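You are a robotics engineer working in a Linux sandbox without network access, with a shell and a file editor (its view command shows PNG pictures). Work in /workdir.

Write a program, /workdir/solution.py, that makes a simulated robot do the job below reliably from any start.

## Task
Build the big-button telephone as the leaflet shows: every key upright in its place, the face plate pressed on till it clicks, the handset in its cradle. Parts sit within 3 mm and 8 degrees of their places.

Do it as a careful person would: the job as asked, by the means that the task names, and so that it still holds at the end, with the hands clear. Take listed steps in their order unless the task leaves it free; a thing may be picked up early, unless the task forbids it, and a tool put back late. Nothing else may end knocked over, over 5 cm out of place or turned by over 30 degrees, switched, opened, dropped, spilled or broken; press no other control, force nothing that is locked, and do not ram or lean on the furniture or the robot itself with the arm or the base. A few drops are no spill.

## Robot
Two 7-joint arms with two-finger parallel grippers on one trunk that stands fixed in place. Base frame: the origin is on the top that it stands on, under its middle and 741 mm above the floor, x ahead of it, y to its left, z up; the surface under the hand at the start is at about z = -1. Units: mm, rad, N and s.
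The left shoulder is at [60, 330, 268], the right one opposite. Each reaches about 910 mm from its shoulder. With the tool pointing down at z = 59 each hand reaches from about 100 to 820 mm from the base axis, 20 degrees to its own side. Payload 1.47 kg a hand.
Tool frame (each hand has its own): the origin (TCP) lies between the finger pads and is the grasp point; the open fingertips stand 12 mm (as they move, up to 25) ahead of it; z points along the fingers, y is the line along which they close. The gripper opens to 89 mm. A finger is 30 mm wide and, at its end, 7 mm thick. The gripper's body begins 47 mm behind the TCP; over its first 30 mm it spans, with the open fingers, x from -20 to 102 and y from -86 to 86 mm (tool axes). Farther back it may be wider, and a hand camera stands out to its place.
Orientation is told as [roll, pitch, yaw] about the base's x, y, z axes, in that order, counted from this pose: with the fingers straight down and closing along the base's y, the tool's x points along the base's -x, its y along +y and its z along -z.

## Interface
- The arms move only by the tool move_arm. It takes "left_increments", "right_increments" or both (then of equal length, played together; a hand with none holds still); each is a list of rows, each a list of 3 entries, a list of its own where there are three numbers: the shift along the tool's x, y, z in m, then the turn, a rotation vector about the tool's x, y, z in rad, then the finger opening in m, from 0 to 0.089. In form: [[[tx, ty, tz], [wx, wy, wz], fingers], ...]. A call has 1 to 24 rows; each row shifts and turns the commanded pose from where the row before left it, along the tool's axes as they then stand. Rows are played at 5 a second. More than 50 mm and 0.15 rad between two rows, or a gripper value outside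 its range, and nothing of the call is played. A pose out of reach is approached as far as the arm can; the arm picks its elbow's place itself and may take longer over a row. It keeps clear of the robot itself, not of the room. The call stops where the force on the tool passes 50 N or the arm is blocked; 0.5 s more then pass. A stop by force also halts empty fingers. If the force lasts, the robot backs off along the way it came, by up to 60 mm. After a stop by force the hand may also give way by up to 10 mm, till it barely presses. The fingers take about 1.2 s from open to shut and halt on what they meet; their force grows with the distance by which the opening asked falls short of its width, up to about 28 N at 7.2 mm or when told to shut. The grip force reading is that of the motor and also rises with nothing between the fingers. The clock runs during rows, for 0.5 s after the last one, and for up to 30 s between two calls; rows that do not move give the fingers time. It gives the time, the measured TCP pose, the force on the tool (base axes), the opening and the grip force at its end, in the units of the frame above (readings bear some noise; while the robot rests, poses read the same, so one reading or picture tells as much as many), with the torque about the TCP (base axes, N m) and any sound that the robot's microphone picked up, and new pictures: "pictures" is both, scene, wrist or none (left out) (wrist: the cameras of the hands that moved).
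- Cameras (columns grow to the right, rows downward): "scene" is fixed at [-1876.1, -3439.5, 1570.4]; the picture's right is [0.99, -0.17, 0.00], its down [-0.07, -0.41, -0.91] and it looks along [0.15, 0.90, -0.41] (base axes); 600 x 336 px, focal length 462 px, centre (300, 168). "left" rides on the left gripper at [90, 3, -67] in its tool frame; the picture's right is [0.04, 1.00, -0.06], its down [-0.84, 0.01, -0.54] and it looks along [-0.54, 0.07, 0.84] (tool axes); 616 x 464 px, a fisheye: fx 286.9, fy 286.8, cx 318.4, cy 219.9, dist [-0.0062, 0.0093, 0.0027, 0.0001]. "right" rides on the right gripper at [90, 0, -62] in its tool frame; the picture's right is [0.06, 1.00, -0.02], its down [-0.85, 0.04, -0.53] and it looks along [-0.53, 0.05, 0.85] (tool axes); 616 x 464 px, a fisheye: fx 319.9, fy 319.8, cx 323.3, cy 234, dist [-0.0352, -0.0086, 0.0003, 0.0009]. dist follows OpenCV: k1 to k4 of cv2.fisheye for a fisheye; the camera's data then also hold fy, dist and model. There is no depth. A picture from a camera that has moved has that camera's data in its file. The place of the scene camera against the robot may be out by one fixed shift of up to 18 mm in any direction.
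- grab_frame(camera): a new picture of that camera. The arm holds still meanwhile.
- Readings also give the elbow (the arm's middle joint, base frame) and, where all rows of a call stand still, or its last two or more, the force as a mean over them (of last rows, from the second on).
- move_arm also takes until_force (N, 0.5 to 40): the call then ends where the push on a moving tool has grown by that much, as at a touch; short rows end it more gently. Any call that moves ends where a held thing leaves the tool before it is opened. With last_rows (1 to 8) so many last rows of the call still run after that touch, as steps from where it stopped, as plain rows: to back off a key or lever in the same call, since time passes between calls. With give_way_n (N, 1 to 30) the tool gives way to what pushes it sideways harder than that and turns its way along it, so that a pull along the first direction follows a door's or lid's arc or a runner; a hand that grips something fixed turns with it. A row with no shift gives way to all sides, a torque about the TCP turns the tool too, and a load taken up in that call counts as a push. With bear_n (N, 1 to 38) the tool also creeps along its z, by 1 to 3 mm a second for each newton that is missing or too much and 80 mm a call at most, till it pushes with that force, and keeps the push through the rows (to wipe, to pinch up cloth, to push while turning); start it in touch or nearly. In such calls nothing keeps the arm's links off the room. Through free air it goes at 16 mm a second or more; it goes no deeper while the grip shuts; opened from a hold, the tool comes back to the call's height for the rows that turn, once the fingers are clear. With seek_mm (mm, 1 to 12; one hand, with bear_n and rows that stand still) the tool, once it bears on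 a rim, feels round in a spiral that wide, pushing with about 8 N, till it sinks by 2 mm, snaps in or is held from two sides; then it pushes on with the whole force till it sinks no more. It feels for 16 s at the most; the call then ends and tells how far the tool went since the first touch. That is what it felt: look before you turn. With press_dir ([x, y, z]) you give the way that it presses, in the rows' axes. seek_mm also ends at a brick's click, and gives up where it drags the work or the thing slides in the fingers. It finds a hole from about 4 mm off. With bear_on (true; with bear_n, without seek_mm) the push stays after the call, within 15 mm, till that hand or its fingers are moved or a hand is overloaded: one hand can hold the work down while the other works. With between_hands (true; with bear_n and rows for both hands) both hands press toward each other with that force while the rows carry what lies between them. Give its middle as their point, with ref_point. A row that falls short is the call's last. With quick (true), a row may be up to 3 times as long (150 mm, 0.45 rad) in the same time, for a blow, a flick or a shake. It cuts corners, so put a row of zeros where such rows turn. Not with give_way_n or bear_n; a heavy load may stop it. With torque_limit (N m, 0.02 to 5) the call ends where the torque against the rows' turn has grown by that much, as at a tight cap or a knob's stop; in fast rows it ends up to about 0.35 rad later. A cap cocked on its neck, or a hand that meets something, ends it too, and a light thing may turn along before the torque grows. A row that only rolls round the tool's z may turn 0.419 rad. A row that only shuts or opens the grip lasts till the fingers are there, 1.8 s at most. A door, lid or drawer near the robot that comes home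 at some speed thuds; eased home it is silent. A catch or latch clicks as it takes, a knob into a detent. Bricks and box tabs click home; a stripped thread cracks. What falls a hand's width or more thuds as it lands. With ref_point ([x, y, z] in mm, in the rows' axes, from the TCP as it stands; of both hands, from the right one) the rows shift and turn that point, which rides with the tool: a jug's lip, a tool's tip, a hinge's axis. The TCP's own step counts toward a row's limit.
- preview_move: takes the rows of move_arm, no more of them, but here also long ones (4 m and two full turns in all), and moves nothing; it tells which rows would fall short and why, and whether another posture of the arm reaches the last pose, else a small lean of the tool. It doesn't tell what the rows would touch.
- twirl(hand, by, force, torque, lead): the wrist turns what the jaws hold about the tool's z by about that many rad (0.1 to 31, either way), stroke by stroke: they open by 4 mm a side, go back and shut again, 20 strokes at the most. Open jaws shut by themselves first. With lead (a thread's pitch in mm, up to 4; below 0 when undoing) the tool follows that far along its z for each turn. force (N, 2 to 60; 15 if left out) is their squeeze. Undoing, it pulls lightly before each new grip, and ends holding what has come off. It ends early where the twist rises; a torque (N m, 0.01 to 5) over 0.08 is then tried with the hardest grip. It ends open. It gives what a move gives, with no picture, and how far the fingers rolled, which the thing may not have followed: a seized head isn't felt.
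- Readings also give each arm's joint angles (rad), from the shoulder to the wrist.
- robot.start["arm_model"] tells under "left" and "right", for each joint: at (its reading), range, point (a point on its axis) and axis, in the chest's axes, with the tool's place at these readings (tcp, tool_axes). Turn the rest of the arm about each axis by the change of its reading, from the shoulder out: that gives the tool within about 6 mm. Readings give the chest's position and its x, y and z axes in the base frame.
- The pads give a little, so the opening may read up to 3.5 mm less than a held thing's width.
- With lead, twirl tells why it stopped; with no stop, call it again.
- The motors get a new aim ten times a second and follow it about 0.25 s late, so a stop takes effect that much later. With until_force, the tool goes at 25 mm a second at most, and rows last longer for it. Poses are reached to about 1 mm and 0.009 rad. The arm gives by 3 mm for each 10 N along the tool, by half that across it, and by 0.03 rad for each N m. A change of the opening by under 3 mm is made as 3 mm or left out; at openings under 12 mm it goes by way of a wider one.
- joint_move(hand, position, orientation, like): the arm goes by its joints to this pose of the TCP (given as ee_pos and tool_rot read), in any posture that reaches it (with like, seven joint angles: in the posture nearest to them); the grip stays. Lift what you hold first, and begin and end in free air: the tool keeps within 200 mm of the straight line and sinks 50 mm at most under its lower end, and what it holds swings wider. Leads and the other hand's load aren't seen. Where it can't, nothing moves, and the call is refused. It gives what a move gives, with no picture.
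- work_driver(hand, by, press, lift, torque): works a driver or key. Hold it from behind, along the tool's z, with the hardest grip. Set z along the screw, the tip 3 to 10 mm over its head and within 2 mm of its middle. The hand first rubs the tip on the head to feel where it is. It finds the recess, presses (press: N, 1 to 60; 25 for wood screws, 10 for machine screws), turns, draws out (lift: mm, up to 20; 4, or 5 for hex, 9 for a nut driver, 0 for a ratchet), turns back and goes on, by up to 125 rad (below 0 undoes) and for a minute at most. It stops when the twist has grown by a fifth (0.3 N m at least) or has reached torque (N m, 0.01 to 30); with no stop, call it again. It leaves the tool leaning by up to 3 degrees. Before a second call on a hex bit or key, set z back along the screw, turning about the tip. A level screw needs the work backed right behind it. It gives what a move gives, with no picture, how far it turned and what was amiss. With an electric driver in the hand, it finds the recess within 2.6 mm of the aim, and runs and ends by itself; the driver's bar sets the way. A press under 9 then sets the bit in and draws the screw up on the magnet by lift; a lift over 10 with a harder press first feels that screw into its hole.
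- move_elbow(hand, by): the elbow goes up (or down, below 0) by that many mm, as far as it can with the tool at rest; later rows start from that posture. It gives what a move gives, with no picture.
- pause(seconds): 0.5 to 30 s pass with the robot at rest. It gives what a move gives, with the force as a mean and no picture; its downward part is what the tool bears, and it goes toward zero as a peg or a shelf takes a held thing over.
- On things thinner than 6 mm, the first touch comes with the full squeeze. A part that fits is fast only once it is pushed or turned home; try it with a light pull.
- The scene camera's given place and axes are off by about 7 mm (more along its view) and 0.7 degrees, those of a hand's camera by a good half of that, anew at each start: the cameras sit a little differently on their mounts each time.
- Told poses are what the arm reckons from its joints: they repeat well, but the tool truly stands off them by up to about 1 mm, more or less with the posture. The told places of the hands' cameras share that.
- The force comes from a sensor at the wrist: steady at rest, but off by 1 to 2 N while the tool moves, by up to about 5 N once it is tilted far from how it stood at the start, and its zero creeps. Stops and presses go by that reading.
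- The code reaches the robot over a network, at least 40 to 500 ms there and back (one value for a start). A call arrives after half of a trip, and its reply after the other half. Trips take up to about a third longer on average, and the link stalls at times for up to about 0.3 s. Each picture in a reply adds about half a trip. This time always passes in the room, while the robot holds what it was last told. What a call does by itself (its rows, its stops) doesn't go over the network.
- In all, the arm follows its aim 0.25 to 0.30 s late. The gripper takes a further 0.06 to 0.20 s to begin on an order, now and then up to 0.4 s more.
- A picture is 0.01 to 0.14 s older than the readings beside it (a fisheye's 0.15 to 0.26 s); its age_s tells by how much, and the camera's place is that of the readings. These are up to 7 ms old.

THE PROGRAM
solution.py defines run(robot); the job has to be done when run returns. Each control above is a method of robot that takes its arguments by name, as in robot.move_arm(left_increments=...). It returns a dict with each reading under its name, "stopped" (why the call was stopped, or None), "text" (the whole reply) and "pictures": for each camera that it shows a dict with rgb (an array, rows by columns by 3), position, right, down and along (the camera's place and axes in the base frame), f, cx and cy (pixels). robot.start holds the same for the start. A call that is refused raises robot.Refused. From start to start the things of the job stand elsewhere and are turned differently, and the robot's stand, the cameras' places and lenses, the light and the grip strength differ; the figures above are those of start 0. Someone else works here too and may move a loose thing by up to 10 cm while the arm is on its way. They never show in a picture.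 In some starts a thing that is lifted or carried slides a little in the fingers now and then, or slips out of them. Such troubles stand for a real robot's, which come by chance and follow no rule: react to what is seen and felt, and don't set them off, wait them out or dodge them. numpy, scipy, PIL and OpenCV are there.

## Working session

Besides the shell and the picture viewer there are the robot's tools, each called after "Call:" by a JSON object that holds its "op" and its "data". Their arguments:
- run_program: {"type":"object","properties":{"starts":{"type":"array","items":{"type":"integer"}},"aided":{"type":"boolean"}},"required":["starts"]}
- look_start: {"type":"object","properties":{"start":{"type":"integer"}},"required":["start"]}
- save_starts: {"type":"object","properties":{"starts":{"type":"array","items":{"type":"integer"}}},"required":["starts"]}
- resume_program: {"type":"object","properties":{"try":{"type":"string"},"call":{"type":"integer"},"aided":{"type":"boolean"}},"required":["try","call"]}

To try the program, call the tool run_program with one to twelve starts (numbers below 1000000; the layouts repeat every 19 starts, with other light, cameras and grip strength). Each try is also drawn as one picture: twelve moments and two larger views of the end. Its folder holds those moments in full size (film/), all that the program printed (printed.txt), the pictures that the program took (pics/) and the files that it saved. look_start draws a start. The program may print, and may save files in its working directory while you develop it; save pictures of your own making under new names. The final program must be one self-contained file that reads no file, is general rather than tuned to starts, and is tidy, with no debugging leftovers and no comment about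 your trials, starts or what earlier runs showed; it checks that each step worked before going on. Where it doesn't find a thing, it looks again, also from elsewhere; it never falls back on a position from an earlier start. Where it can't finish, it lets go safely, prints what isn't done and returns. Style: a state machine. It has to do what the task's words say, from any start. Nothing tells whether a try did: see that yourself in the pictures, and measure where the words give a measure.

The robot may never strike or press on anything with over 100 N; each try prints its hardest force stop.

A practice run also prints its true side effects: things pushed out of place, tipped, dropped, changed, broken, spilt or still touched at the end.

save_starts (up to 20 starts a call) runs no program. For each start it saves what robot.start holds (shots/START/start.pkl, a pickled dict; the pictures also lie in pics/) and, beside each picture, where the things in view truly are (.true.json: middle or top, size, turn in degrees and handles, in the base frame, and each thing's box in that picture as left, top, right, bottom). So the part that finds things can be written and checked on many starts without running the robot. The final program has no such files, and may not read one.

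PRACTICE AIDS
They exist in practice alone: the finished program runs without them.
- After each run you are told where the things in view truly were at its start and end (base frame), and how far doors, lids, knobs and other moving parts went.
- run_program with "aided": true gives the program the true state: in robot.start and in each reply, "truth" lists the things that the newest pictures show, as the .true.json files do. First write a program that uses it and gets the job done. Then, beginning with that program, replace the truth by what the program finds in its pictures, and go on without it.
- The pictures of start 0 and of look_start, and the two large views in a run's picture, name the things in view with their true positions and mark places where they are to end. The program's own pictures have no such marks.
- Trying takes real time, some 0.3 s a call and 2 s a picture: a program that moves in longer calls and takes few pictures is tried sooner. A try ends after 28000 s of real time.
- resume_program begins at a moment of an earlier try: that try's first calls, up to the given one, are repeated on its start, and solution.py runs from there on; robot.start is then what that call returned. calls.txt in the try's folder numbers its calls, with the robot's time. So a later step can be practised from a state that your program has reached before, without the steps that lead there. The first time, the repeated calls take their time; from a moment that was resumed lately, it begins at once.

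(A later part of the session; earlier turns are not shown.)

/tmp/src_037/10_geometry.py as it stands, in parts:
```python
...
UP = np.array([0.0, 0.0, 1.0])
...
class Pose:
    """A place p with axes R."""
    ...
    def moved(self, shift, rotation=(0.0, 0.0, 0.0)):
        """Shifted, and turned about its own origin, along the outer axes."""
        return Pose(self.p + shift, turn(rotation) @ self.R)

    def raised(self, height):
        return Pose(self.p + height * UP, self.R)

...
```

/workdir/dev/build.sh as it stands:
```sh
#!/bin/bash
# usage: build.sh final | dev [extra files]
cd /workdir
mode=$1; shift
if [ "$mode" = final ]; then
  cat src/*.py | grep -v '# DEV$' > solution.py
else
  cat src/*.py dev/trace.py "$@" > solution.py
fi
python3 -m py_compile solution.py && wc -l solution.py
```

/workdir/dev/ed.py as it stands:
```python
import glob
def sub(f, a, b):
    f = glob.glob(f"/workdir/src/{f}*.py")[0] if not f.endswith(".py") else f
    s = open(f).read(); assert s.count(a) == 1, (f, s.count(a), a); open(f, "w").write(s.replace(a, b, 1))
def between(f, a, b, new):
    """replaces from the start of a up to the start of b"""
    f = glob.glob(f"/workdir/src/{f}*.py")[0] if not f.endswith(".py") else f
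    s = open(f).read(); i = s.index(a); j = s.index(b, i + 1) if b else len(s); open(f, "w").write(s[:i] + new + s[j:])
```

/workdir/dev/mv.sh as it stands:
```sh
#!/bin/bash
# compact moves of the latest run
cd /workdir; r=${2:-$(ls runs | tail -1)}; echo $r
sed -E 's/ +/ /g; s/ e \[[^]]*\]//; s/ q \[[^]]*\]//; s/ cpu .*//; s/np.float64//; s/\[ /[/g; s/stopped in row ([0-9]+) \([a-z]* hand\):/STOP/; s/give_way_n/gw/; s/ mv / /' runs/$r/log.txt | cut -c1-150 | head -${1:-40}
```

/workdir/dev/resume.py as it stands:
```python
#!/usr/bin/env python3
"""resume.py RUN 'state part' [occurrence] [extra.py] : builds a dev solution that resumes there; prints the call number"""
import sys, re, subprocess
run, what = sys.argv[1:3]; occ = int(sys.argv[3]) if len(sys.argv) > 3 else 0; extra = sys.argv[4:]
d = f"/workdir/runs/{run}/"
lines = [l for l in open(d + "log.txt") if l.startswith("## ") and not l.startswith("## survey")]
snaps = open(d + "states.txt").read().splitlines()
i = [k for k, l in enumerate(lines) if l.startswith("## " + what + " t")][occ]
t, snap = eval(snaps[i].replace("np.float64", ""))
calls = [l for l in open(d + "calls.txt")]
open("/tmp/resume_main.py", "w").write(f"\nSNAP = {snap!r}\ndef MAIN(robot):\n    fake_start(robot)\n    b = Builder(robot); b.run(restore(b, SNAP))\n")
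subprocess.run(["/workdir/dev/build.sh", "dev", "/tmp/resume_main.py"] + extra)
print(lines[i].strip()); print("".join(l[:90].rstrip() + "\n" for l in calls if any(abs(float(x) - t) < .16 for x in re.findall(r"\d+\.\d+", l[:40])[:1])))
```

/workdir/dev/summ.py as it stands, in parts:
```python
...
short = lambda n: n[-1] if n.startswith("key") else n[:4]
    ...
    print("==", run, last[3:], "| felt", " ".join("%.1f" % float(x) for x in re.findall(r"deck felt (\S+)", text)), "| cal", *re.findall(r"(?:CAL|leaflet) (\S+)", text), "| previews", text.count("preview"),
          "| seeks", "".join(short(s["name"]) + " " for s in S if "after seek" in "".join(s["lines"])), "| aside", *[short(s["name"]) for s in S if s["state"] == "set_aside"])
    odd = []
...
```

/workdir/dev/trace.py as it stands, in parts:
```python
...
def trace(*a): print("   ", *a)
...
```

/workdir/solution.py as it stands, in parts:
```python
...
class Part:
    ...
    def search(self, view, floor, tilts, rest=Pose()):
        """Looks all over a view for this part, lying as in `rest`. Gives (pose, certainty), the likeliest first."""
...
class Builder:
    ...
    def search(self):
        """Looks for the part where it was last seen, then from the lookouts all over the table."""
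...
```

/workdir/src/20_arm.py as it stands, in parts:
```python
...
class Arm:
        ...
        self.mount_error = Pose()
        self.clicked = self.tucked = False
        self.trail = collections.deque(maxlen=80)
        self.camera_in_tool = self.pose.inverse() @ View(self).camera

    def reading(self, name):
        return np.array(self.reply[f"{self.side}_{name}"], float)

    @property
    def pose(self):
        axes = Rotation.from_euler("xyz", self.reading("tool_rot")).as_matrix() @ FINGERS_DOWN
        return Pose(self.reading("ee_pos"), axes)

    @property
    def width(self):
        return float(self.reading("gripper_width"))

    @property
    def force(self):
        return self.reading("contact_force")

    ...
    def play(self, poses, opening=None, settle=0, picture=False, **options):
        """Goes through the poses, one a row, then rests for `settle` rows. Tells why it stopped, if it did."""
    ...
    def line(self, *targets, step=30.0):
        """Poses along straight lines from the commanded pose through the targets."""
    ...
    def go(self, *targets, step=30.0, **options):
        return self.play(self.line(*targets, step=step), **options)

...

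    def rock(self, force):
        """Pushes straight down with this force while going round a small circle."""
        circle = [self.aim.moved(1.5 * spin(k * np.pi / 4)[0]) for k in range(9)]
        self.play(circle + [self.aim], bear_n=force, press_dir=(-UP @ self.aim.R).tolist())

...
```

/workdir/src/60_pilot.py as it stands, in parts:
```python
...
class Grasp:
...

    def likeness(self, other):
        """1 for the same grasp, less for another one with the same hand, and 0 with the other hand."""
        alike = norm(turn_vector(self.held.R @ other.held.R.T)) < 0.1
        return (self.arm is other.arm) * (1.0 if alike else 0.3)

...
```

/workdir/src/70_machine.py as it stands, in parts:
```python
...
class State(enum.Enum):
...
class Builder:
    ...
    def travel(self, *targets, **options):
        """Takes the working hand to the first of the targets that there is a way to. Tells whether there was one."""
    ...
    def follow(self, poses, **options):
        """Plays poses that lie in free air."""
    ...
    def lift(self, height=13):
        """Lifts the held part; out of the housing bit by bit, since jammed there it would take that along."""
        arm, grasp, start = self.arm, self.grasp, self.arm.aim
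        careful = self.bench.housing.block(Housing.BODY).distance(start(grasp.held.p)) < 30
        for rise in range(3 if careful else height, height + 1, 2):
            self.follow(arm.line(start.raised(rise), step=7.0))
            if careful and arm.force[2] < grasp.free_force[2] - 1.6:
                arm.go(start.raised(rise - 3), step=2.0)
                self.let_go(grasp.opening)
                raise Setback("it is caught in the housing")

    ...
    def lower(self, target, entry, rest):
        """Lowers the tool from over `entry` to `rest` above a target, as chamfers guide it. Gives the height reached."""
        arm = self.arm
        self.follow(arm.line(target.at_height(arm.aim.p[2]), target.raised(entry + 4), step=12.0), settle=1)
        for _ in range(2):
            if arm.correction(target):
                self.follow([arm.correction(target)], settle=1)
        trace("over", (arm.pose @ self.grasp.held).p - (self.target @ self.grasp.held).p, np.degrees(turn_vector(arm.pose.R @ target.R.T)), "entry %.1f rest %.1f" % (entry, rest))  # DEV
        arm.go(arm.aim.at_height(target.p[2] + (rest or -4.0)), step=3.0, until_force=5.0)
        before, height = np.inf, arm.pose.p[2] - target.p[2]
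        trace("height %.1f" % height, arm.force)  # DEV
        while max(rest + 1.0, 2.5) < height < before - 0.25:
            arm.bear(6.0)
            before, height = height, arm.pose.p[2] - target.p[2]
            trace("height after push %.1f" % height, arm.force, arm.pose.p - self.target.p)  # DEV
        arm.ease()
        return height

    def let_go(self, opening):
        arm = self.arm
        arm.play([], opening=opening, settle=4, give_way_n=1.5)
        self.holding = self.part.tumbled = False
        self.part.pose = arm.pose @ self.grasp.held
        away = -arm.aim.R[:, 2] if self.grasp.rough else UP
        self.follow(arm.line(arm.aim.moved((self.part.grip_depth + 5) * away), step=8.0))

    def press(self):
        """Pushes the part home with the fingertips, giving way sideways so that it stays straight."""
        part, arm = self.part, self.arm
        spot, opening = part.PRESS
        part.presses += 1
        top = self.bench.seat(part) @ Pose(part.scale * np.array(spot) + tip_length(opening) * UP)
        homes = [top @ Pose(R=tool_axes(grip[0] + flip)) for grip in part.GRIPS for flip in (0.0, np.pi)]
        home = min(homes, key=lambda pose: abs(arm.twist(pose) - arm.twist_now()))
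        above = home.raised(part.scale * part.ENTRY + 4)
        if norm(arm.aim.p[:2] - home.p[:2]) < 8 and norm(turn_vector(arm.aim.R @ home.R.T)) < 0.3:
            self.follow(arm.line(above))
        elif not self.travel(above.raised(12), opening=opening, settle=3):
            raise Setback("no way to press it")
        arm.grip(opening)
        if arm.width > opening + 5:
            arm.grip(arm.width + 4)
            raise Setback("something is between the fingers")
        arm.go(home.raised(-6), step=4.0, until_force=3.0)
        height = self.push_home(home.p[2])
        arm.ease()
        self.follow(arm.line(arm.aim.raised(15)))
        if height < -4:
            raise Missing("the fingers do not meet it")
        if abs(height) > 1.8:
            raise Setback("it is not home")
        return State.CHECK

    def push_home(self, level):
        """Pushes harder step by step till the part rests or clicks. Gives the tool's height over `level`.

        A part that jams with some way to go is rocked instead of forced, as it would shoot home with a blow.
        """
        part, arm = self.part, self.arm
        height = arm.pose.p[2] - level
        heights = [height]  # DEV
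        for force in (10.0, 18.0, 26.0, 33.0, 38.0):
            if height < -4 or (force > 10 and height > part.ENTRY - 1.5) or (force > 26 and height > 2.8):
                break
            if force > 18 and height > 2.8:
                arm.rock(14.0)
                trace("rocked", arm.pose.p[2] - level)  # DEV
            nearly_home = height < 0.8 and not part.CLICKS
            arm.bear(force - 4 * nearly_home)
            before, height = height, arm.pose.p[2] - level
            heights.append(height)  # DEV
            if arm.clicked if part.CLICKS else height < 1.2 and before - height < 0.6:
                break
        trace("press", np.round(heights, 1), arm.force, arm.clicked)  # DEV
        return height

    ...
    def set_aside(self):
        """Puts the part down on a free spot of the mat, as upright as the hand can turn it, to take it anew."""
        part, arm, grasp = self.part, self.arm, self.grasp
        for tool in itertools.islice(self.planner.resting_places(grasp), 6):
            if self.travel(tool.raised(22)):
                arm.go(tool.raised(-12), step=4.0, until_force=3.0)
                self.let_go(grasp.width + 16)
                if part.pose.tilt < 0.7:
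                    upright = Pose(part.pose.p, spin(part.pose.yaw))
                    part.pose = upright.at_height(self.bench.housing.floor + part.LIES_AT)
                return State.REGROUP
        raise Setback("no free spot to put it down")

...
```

Call:
{"op": "resume_program", "data": {"try": "037_start5001", "call": 257}}

```text
start 5001: the program ran to its end; ended at 1285 s after 216 calls; force stops 0; side effects: none; picture: runs/038_start5001/film.png
truly, at the start (base frame, mm): telephone circuit board middle [444.0, -197.0, 12.0], turned -58.0 degrees; display module middle [465.0, -376.0, 9.0], turned 78.0 degrees; speaker capsule middle [486.0, 251.0, 6.0], turned 65.0 degrees; one keycap middle [228.0, -87.0, 7.0], turned 80.0 degrees; two keycap middle [249.0, -360.0, 7.0], turned -23.0 degrees; three keycap middle [409.0, -104.0, 7.0], turned 43.0 degrees; four keycap middle [410.0, -402.0, 7.0], turned 168.0 degrees; five keycap middle [195.0, -301.0, 7.0], turned 67.0 degrees; six keycap middle [343.0, -185.0, 7.0], turned 171.0 degrees; seven keycap middle [493.0, -61.0, 7.0], turned -179.0 degrees; eight keycap middle [202.0, -251.0, 7.0], turned 2.0 degrees; nine keycap middle [309.0, -304.0, 7.0], turned -78.0 degrees; star keycap middle [204.0, -367.0, 7.0], turned 17.0 degrees; zero keycap middle [78.0, -173.0, 0.0], turned -171.0 degrees; hash keycap middle [311.0, -178.0, 7.0], turned -100.0 degrees; cordless handset middle [370.0, 361.0, 20.0], turned 76.0 degrees
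truly, at the end (base frame, mm): telephone circuit board middle [396.0, -3.0, 16.0], turned -97.0 degrees; display module middle [396.0, -3.0, 22.0], turned 83.0 degrees; speaker capsule middle [357.0, 100.0, 30.0], turned 29.0 degrees; one keycap middle [353.0, 34.0, 32.0], turned -97.0 degrees; two keycap middle [349.0, 3.0, 32.0], turned -97.0 degrees; three keycap middle [345.0, -28.0, 32.0], turned -97.0 degrees; four keycap middle [329.0, 36.0, 34.0], turned -97.0 degrees; five keycap middle [325.0, 6.0, 34.0], turned -97.0 degrees; six keycap middle [343.0, -185.0, 7.0], turned 171.0 degrees; seven keycap middle [493.0, -61.0, 7.0], turned -179.0 degrees; eight keycap middle [202.0, -251.0, 7.0], turned 2.0 degrees; nine keycap middle [309.0, -304.0, 7.0], turned -78.0 degrees; zero keycap middle [78.0, -173.0, 0.0], turned -171.0 degrees; hash keycap middle [311.0, -178.0, 7.0], turned -100.0 degrees; cordless handset middle [370.0, 361.0, 20.0], turned 76.0 degrees; face plate middle [356.0, 233.0, 15.0], turned -95.0 degrees
```

```bash
cd /workdir && dev/mv.sh 30
```

```text
038_start5001
## press key 5 t455.7
 l t456.8 n2 [324.6 5.8 71.7] rot [0. -0.1 -8.7] F [-0.2 0. 0.8] w 27.9 0.1 
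 l t458.2 n1 [324.7 5.8 71.7] rot [0. -0.1 -8.7] F [-0.2 0. 0.8] w 0.0 23.1 
 l t459.4 n5 [324.5 5.9 67.1] rot [0. -0.1 -8.1] F [-0.2 -0.2 1. ] w 0.0 22.5 {'until_force': 3.0} STOP the force on the tool changed by as much as wa
 l t461.0 n5 [324.7 6.3 66.4] rot [-0.1 0.1 -8.2] F [0.4 -1.6 5.8] w 0.0 22.0 {'bear_n': (10.0), 'gw': 1.0} 
 l t462.6 n5 [324.6 6.1 63.9] rot [-0.1 0.1 -8.1] F [-1.2 1.4 15.8] w 0.0 22.5 {'bear_n': (18.0), 'gw': 1.0} 
 l t465.2 n10 [324.6 6.2 63.9] rot [-0.3 0. -8.2] F [-1.4 -0.8 15.1] w 0.0 22.3 {'bear_n': 14.0} 
 rocked 5.626539567509219
 l t466.8 n5 [324.6 6.1 63.7] rot [-0.2 0.1 -8.2] F [-0.6 -1.5 24.4] w 0.0 22.0 {'bear_n': (26.0), 'gw': 1.0} 
 press [8.8 8.1 5.6 5.4] [-0.6 -1.5 24.4] False
 l t468.4 n5 [324.7 6. 63.8] rot [0. 0.2 -8.2] F [0.7 -0.3 18.4] w 0.0 21.8 {'bear_n': 18.0, 'gw': 1.0} 
 l t470.0 n5 [324.7 6. 63.9] rot [0.2 0.4 -8.1] F [0.1 -0.6 12.4] w 0.0 22.0 {'bear_n': 11.0, 'gw': 1.0} 
 l t471.6 n5 [324.2 7.1 64.1] rot [0.3 0.6 -8.1] F [0.6 -0.4 6.2] w 0.0 22.7 {'bear_n': 5.0, 'gw': 1.0} 
 l t473.3 n5 [323.3 7.8 64.4] rot [0.4 0.9 -8.2] F [-0.2 -0.3 1. ] w 0.0 22.4 {'bear_n': 1.0, 'gw': 1.0} 
 l t474.1 n1 [323. 8. 79.3] rot [0.4 0.9 -8.2] F [-0.1 0. 0.7] w 0.0 22.7 
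key 5, press: it is not home
## regroup key 5 t474.1
## inspect key 5 t474.1
 l t501.3 n7 [383.2 -14.1 108.1] rot [0.1 19.9 -22.3] F [-0.3 -0.1 0.7] w 88.4 0.0 
 view 0 
key 5, inspect: not where it was
## regroup key 5 t501.3
## inspect key 5 t501.3
## search key 5 t501.3
 l t508.4 n4 [414.5 -11. 132.7] rot [0.1 20. -19.1] F [-0.3 0. 0.8] w 88.4 0.0 
 view 1 
 l t526.7 n24 [473.8 408.3 314.7] rot [0.1 -1.4 165.1] F [-0.3 -0.1 1. ] w 88.4 0.1 
 l t527.7 n2 [478.6 441.5 329.1] rot [0.2 0.2 -179.9] F [-0.3 0. 1. ] w 88.4 0.0 
 l t531.7 n1 [478.7 441.4 329.2] rot [0.1 0.2 -179.8] F [-0.3 -0.1 0.9] w 88.4 0.0 {'swivel': 2.7} 
 r t537.2 n24 [368.3 -100. 149.4] rot [-5.1 17.8 0.4] F [-0.6 0.5 -0.5] w 88.4 0.1 
```

```bash
cd /workdir && export OMP_NUM_THREADS=1 OPENBLAS_NUM_THREADS=1 && PYTHONPATH=dev python3 - <<'E'
from ed import *
between("20","    def rock(self, force):","    @property\n    def elbow_swing","")
sub("70",'''            if force > 18 and height > 2.8:
                arm.rock(14.0)
                trace("rocked", arm.pose.p[2] - level)  # DEV
''','')
sub("70","A part that jams with some way to go is rocked instead of forced, as it would shoot home with a blow.","A part that sticks with some way to go is not forced, as it would shoot home with a blow.")
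sub("70","        while max(rest + 1.0, 2.5) < height < before - 0.25:","        while max(rest + 1.0, self.part.scale * (self.part.RELEASE + 1.9)) < height < before - 0.25:")
sub("70","            if careful and arm.force[2] < grasp.free_force[2] - 1.6:","            if careful and grasp.is_held_back:")
sub("60",'''    def likeness(self, other):''','''    @property
    def is_held_back(self):
        return self.arm.force[2] < self.free_force[2] - 1.6

    def likeness(self, other):''')
between("70","    def let_go(self, opening):","    def press(self):",'''    def let_go(self, opening):
        """Opens the fingers and draws them off the part. If one is wedged beside it, it is worked loose on the way."""
        arm, grasp = self.arm, self.grasp
        arm.play([], opening=opening, settle=4, give_way_n=1.5)
        self.holding = self.part.tumbled = False
        self.part.pose = arm.pose @ grasp.held
        start, away = arm.aim, -arm.aim.R[:, 2] if grasp.rough else UP
        for rise in (3, 5, 7, 9):
            self.follow([start.moved(rise * away)])
            if not grasp.is_held_back:
                break
            arm.go(*(arm.aim @ Pose((x, 0.0, 0.0)) for x in (5, -5, 5, -5, 0)), step=3.5)
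        self.follow(arm.line(start.moved((self.part.grip_depth + 5) * away), step=8.0))

''')
E
sed -n '/^def snapshot/,/^def fake_start/p' dev/trace.py; awk '$2>360 && $2<368' runs/037_start5042/calls.txt
```

```text
def snapshot(b, state):
    B = b.bench; g = b.grasp
    return dict(state=state.value, arm=b.arms.index(b.arm), arms=[(_p(a.aim), a.opening, _p(a.mount_error), _p(a.camera_in_tool), a.shoulder.tolist()) for a in b.arms],
                housing=(_p(B.housing.pose), float(B.housing.scale)), leaflet=(_p(B.fixtures[-1].pose), B.fixtures[-1].half.tolist()),
                parts=[(_p(p.pose), float(p.certainty), p.seated) for p in B.parts], part=B.parts.index(b.part) if b.part else None, holding=bool(b.holding), target=_p(b.target),
                grasp=g and (_p(g.held), float(g.width), float(g.opening)), last_seen=None if b.last_seen is None else (b.suspect if state is State.LOCATE else b.last_seen).tolist())
def restore(b, d):
    P = lambda x: None if x is None else Pose(*x); B = b.bench
    for a, (aim, o, m, c, s) in zip(b.arms, d["arms"]): a.aim, a.opening, a.mount_error, a.camera_in_tool = P(aim), o, P(m), P(c)
    b.robot.start["pictures"] = {}
    b.arm = b.arms[d["arm"]]; B.housing = Housing(P(d["housing"][0]), d["housing"][1]); B.lay_out()
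    h = np.array(d["leaflet"][1]); B.leaflet = Box(-h, h, P(d["leaflet"][0])); B.fixtures.append(B.leaflet)
    for p, (pose, c, s) in zip(B.parts, d["parts"]): p.pose, p.certainty, p.seated = P(pose), c, s
    b.part = None if d["part"] is None else B.parts[d["part"]]; b.holding = d["holding"]; b.target = P(d["target"])
    b.last_seen = b.suspect = None if d["last_seen"] is None else np.array(d["last_seen"])
    if d["grasp"] and b.part: b.grasp = Grasp(b.arm, b.part, P(d["grasp"][0]), d["grasp"][1], False)
    return State(d["state"])
def trace_state(b, state):
    t = max(a.reply["time"] for a in b.arms)
    print("##", state.value, b.part.name if b.part else "", "t%.1f cpu %.0f real %.0f" % (t, time.process_time(), time.time() - _T0))
    if b.bench.parts: open("states.txt", "a").write(repr((t, snapshot(b, state))) + "\n")
    try: return HOOK(b, state)
    except (Setback, b.robot.Refused) as e: return b.recover(state, e)
def fake_start(robot):
187 361.4 s move_arm
188 363.0 s move_arm
189 364.6 s move_arm
190 366.3 s move_arm
191 367.3 s move_arm
```

```bash
cd /workdir && export OMP_NUM_THREADS=1 OPENBLAS_NUM_THREADS=1 && PYTHONPATH=dev python3 - <<'E'
from ed import *
sub("70",'''            if self.travel(tool.raised(22)):
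''','''            if self.travel(tool.raised(22)):
                grasp.free_force = arm.force
''')
E
cat > /tmp/wedge.py <<'E'
FIRST = [True]
def HOOK(b, state):
    if FIRST[0]:
        FIRST[0] = False; b.arm.aim = b.arm.pose; b.grasp.free_force = np.array([0, 0, .4]); b.part.handled = True
        b.let_go(b.grasp.width + 3); return State.PRESS
    return State.DONE if state in (State.CHOOSE, State.REGROUP) else state
E
python3 dev/resume.py 037_start5042 "insert key 3" 0 /tmp/wedge.py
```

```text
2218 solution.py
## insert key 3 t339.0 cpu 50 real 589
182 339.0 s move_arm
```

Call:
{"op": "resume_program", "data": {"try": "037_start5042", "call": 189}}

```text
start 5042: the program ran to its end; ended at 386 s after 15 calls; force stops 0; side effects: none; picture: runs/039_start5042/film.png
truly, at the start (base frame, mm): telephone circuit board middle [464.0, -160.0, 11.0], turned 88.0 degrees; display module middle [483.0, -361.0, 8.0], turned -13.0 degrees; speaker capsule middle [422.0, 248.0, 5.0], turned -113.0 degrees; one keycap middle [244.0, -308.0, 6.0], turned 125.0 degrees; two keycap middle [349.0, -284.0, 6.0], turned -12.0 degrees; three keycap middle [197.0, -105.0, 6.0], turned 81.0 degrees; four keycap middle [260.0, -250.0, 6.0], turned -70.0 degrees; five keycap middle [446.0, -19.0, 6.0], turned -179.0 degrees; six keycap middle [321.0, -379.0, 6.0], turned 48.0 degrees; seven keycap middle [394.0, -80.0, 6.0], turned 22.0 degrees; eight keycap middle [352.0, -79.0, 6.0], turned -177.0 degrees; nine keycap middle [227.0, -199.0, 6.0], turned 3.0 degrees; star keycap middle [447.0, 70.0, 6.0], turned 67.0 degrees; zero keycap middle [265.0, -371.0, 6.0], turned -124.0 degrees; hash keycap middle [409.0, -320.0, 6.0], turned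 -62.0 degrees; cordless handset middle [380.0, 406.0, 19.0], turned -89.0 degrees
truly, at the end (base frame, mm): telephone circuit board middle [358.0, 25.0, 14.0], turned -85.0 degrees; display module middle [358.0, 25.0, 20.0], turned 95.0 degrees; speaker capsule middle [295.0, 120.0, 26.0], turned -121.0 degrees; one keycap middle [305.0, 52.0, 28.0], turned -85.0 degrees; two keycap middle [308.0, 21.0, 28.0], turned -85.0 degrees; three keycap middle [311.0, -11.0, 28.0], turned -85.0 degrees; four keycap middle [260.0, -250.0, 6.0], turned -70.0 degrees; five keycap middle [446.0, -19.0, 6.0], turned -179.0 degrees; six keycap middle [321.0, -379.0, 6.0], turned 48.0 degrees; seven keycap middle [394.0, -80.0, 6.0], turned 22.0 degrees; eight keycap middle [352.0, -79.0, 6.0], turned -177.0 degrees; nine keycap middle [227.0, -199.0, 6.0], turned 3.0 degrees; star keycap middle [447.0, 70.0, 6.0], turned 67.0 degrees; zero keycap middle [265.0, -371.0, 6.0], turned -124.0 degrees; hash keycap middle [409.0, -320.0, 6.0], turned -62.0 degrees; cordless handset middle [380.0, 406.0, 19.0], turned -89.0 degrees
```

```bash
cd /workdir && dev/mv.sh 26; python3 dev/resume.py 037_start5001 "insert key 5" 0 /tmp/wedge.py
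```

```text
039_start5042
## insert key 3 t364.6
 l t366.4 n5 [309.3 -12.8 54.9] rot [1. 0.1 4.7] F [-0.1 -0.4 3.5] w 29.2 0.0 {'gw': 1.5} 
 l t367.2 n1 [309.4 -13. 56.1] rot [0.8 0.2 4.7] F [1.5 -2. -2.9] w 28.3 0.0 
 l t370.4 n13 [310.2 -12.7 57.5] rot [0.8 0.1 4.7] F [1.4 -1.5 0.3] w 28.8 0.1 
 l t371.2 n1 [309.3 -12.1 60.2] rot [0.9 0.2 4.7] F [0.1 0.1 0. ] w 29.2 0.0 
 l t372.0 n1 [309.3 -12.4 66.3] rot [0.9 0.1 4.7] F [0. -0.1 0.3] w 29.2 0.0 
 l t372.8 n1 [309.5 -12.1 72.2] rot [-0.1 0.1 5.2] F [0. 0.1 -0.1] w 29.2 0.0 
 l t374.2 n1 [310. -12.1 72.3] rot [-0.1 0.1 5.2] F [0.4 0.1 0.1] w 0.0 22.1 
 l t375.8 n5 [309.2 -12.7 61.5] rot [-0.1 0.1 5.2] F [-0.1 0. 0.6] w 0.0 22.2 {'until_force': 3.0} STOP the force on the tool changed by as much as wa
 l t377.4 n5 [309.7 -12.8 59.3] rot [-0.2 -0.1 5.2] F [-0.4 0.5 9.3] w 0.0 21.7 {'bear_n': (10.0), 'gw': 1.0} 
 l t379.0 n5 [309.8 -12.7 59.1] rot [0. -0.1 5.2] F [0.5 0.5 16.1] w 0.0 21.9 {'bear_n': (18.0), 'gw': 1.0} 
 press [3.1 0.9 0.7] [0.5 0.5 16.1] False
 l t380.6 n5 [309.7 -12.5 59.1] rot [0. 0. 5.2] F [1.2 -0.2 10.9] w 0.0 22.2 {'bear_n': 11.0, 'gw': 1.0} 
 l t382.2 n5 [309.6 -11.6 59.3] rot [0.2 0.2 5.2] F [0.1 0.1 6.5] w 0.0 21.8 {'bear_n': 5.0, 'gw': 1.0} 
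 l t383.9 n5 [308.5 -10.7 59.5] rot [0.4 0.4 5.2] F [0.3 0.3 0.9] w 0.0 22.0 {'bear_n': 1.0, 'gw': 1.0} 
 l t384.6 n1 [307.8 -10.8 73.8] rot [0.3 0.3 5.2] F [0.1 0.3 0.2] w 0.0 22.5 
## check key 3 t384.6
 l t386.1 n4 [308.3 -10.5 95. ] rot [0.2 0.3 5.2] F [0. 0.2 -0.2] w 59.6 0.1 
 view 0 
 refit 0.98 (300.9, 53.0, 21.0) yaw -84.9 tilt 0.0 [0.73 0.89 0.44] 261
 check 0.94 (-0.2, 0.4, 0.6) yaw 0.3 tilt 0.0 
## choose key 3 t386.1
2218 solution.py
## insert key 5 t440.4 cpu 49 real 701
251 440.4 s move_arm
```

Call:
{"op": "resume_program", "data": {"try": "037_start5001", "call": 255}}

```text
start 5001: the program ran to its end; ended at 476 s after 16 calls; force stops 0; side effects: none; picture: runs/040_start5001/film.png
truly, at the start (base frame, mm): telephone circuit board middle [444.0, -197.0, 12.0], turned -58.0 degrees; display module middle [465.0, -376.0, 9.0], turned 78.0 degrees; speaker capsule middle [486.0, 251.0, 6.0], turned 65.0 degrees; one keycap middle [228.0, -87.0, 7.0], turned 80.0 degrees; two keycap middle [249.0, -360.0, 7.0], turned -23.0 degrees; three keycap middle [409.0, -104.0, 7.0], turned 43.0 degrees; four keycap middle [410.0, -402.0, 7.0], turned 168.0 degrees; five keycap middle [195.0, -301.0, 7.0], turned 67.0 degrees; six keycap middle [343.0, -185.0, 7.0], turned 171.0 degrees; seven keycap middle [493.0, -61.0, 7.0], turned -179.0 degrees; eight keycap middle [202.0, -251.0, 7.0], turned 2.0 degrees; nine keycap middle [309.0, -304.0, 7.0], turned -78.0 degrees; star keycap middle [204.0, -367.0, 7.0], turned 17.0 degrees; zero keycap middle [78.0, -173.0, 0.0], turned -171.0 degrees; hash keycap middle [311.0, -178.0, 7.0], turned -100.0 degrees; cordless handset middle [370.0, 361.0, 20.0], turned 76.0 degrees
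truly, at the end (base frame, mm): telephone circuit board middle [396.0, -2.0, 15.0], turned -97.0 degrees; display module middle [396.0, -3.0, 20.0], turned 83.0 degrees; speaker capsule middle [356.0, 101.0, 26.0], turned 29.0 degrees; one keycap middle [352.0, 34.0, 28.0], turned -97.0 degrees; two keycap middle [348.0, 3.0, 28.0], turned -97.0 degrees; three keycap middle [344.0, -27.0, 28.0], turned -97.0 degrees; four keycap middle [328.0, 37.0, 29.0], turned -98.0 degrees; five keycap middle [324.0, 6.0, 28.0], turned -97.0 degrees; six keycap middle [343.0, -185.0, 7.0], turned 171.0 degrees; seven keycap middle [493.0, -61.0, 7.0], turned -179.0 degrees; eight keycap middle [202.0, -251.0, 7.0], turned 2.0 degrees; nine keycap middle [309.0, -304.0, 7.0], turned -78.0 degrees; star keycap middle [204.0, -367.0, 7.0], turned 17.0 degrees; zero keycap middle [78.0, -173.0, 0.0], turned -171.0 degrees; hash keycap middle [311.0, -178.0, 7.0], turned -100.0 degrees; cordless handset middle [370.0, 361.0, 20.0], turned 76.0 degrees
```

```bash
cd /workdir && dev/mv.sh 22
```

```text
040_start5001
## insert key 5 t453.1
 l t454.8 n5 [322.7 5.5 58.6] rot [0.4 -10.1 -7. ] F [-0.4 -0.9 0.9] w 27.9 0.0 {'gw': 1.5} 
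 l t455.6 n1 [322.4 5.2 60.6] rot [0.3 -10.1 -7. ] F [0.1 -2. -2.8] w 27.5 0.1 
 l t458.8 n13 [322.5 5. 61.5] rot [0.5 -10.1 -7.1] F [0. -0.1 0.6] w 27.9 0.1 
 l t459.6 n1 [323.1 6. 64. ] rot [0.5 -10.1 -7. ] F [-0.1 -0.2 0.9] w 27.9 0.2 
 l t460.4 n1 [322.7 5.3 69.8] rot [0.5 -10.1 -7. ] F [0. 0.1 0.8] w 27.9 0.1 
 l t461.4 n2 [323.7 6.5 72.2] rot [-0.1 0.1 -7.2] F [-0.1 0.1 0.6] w 27.9 0.1 
 l t462.7 n1 [324. 6.4 72.3] rot [0. 0.1 -7.3] F [-0.1 -0.1 0.7] w 0.0 22.5 
 l t464.2 n5 [323.9 5.8 61.6] rot [0.1 0.1 -7.3] F [-0.3 0. 1.6] w 0.0 22.8 {'until_force': 3.0} STOP the force on the tool changed by as much as was 
 l t465.8 n5 [323.8 5.9 61.2] rot [-0.1 -0.2 -7.3] F [0. 0.4 9.3] w 0.0 22.0 {'bear_n': (10.0), 'gw': 1.0} 
 l t467.4 n5 [323.9 6.1 58.7] rot [0.3 -0.2 -7.3] F [-1.7 1.4 18.7] w 0.0 21.8 {'bear_n': (18.0), 'gw': 1.0} 
 l t469.1 n5 [323.9 6.3 58.6] rot [0.1 -0.3 -7.3] F [-1.6 1.1 22.5] w 0.0 21.8 {'bear_n': 22.0, 'gw': 1.0} 
 press [3.3 2.9 0.4 0.3] [-1.6 1.1 22.5] False
 l t470.7 n5 [323.5 6.8 58.9] rot [0.1 -0.2 -7.3] F [0.9 -1.5 10.5] w 0.0 21.6 {'bear_n': 11.0, 'gw': 1.0} 
 l t472.3 n5 [322.8 7.4 59. ] rot [0.1 -0.2 -7.3] F [0. -1.3 5.1] w 0.0 22.3 {'bear_n': 5.0, 'gw': 1.0} 
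 l t473.9 n5 [321.6 7.5 59.2] rot [0.3 -0.1 -7.3] F [-0.3 0. 1. ] w 0.0 22.2 {'bear_n': 1.0, 'gw': 1.0} 
 l t474.7 n1 [321.5 7.7 75.1] rot [0.3 -0.1 -7.3] F [-0.1 -0.1 0.8] w 0.0 22.5 
## check key 5 t474.7
 l t476.1 n4 [321.7 8. 96.2] rot [0.3 0. -7.4] F [0. -0.1 0.7] w 59.6 0.1 
 view 0 
 refit 0.97 (347.9, 36.3, 21.2) yaw -96.9 tilt 0.0 [-0.09 0.32 0.32] 231
 check 0.75 (0.4, 0.4, 0.5) yaw -0.8 tilt 0.1 
```

```bash
cd /workdir && export OMP_NUM_THREADS=1 OPENBLAS_NUM_THREADS=1 && PYTHONPATH=dev python3 - <<'E'
from ed import *
sub("/workdir/dev/summ.py",'''"| seeks", "".join(short(s["name"]) + " " for s in S if "after seek" in "".join(s["lines"]))''',
'''"| nudges", "".join("%s:%d " % (short(s["name"]), "".join(s["lines"]).count(" over [") - 1) for s in S if "".join(s["lines"]).count(" over [") > 1), "| wedged", "".join(short(s["name"]) + " " for s in S if s["state"] in ("insert", "set_aside") and re.search("'give_way_n': 1.5.* n13 ", "".join(s["lines"])))''')
E
dev/build.sh final; awk 'length>120{print FILENAME": "FNR": "length}' solution.py; dev/build.sh dev
```

```text
2100 solution.py
solution.py: 1978: 121
2207 solution.py
```

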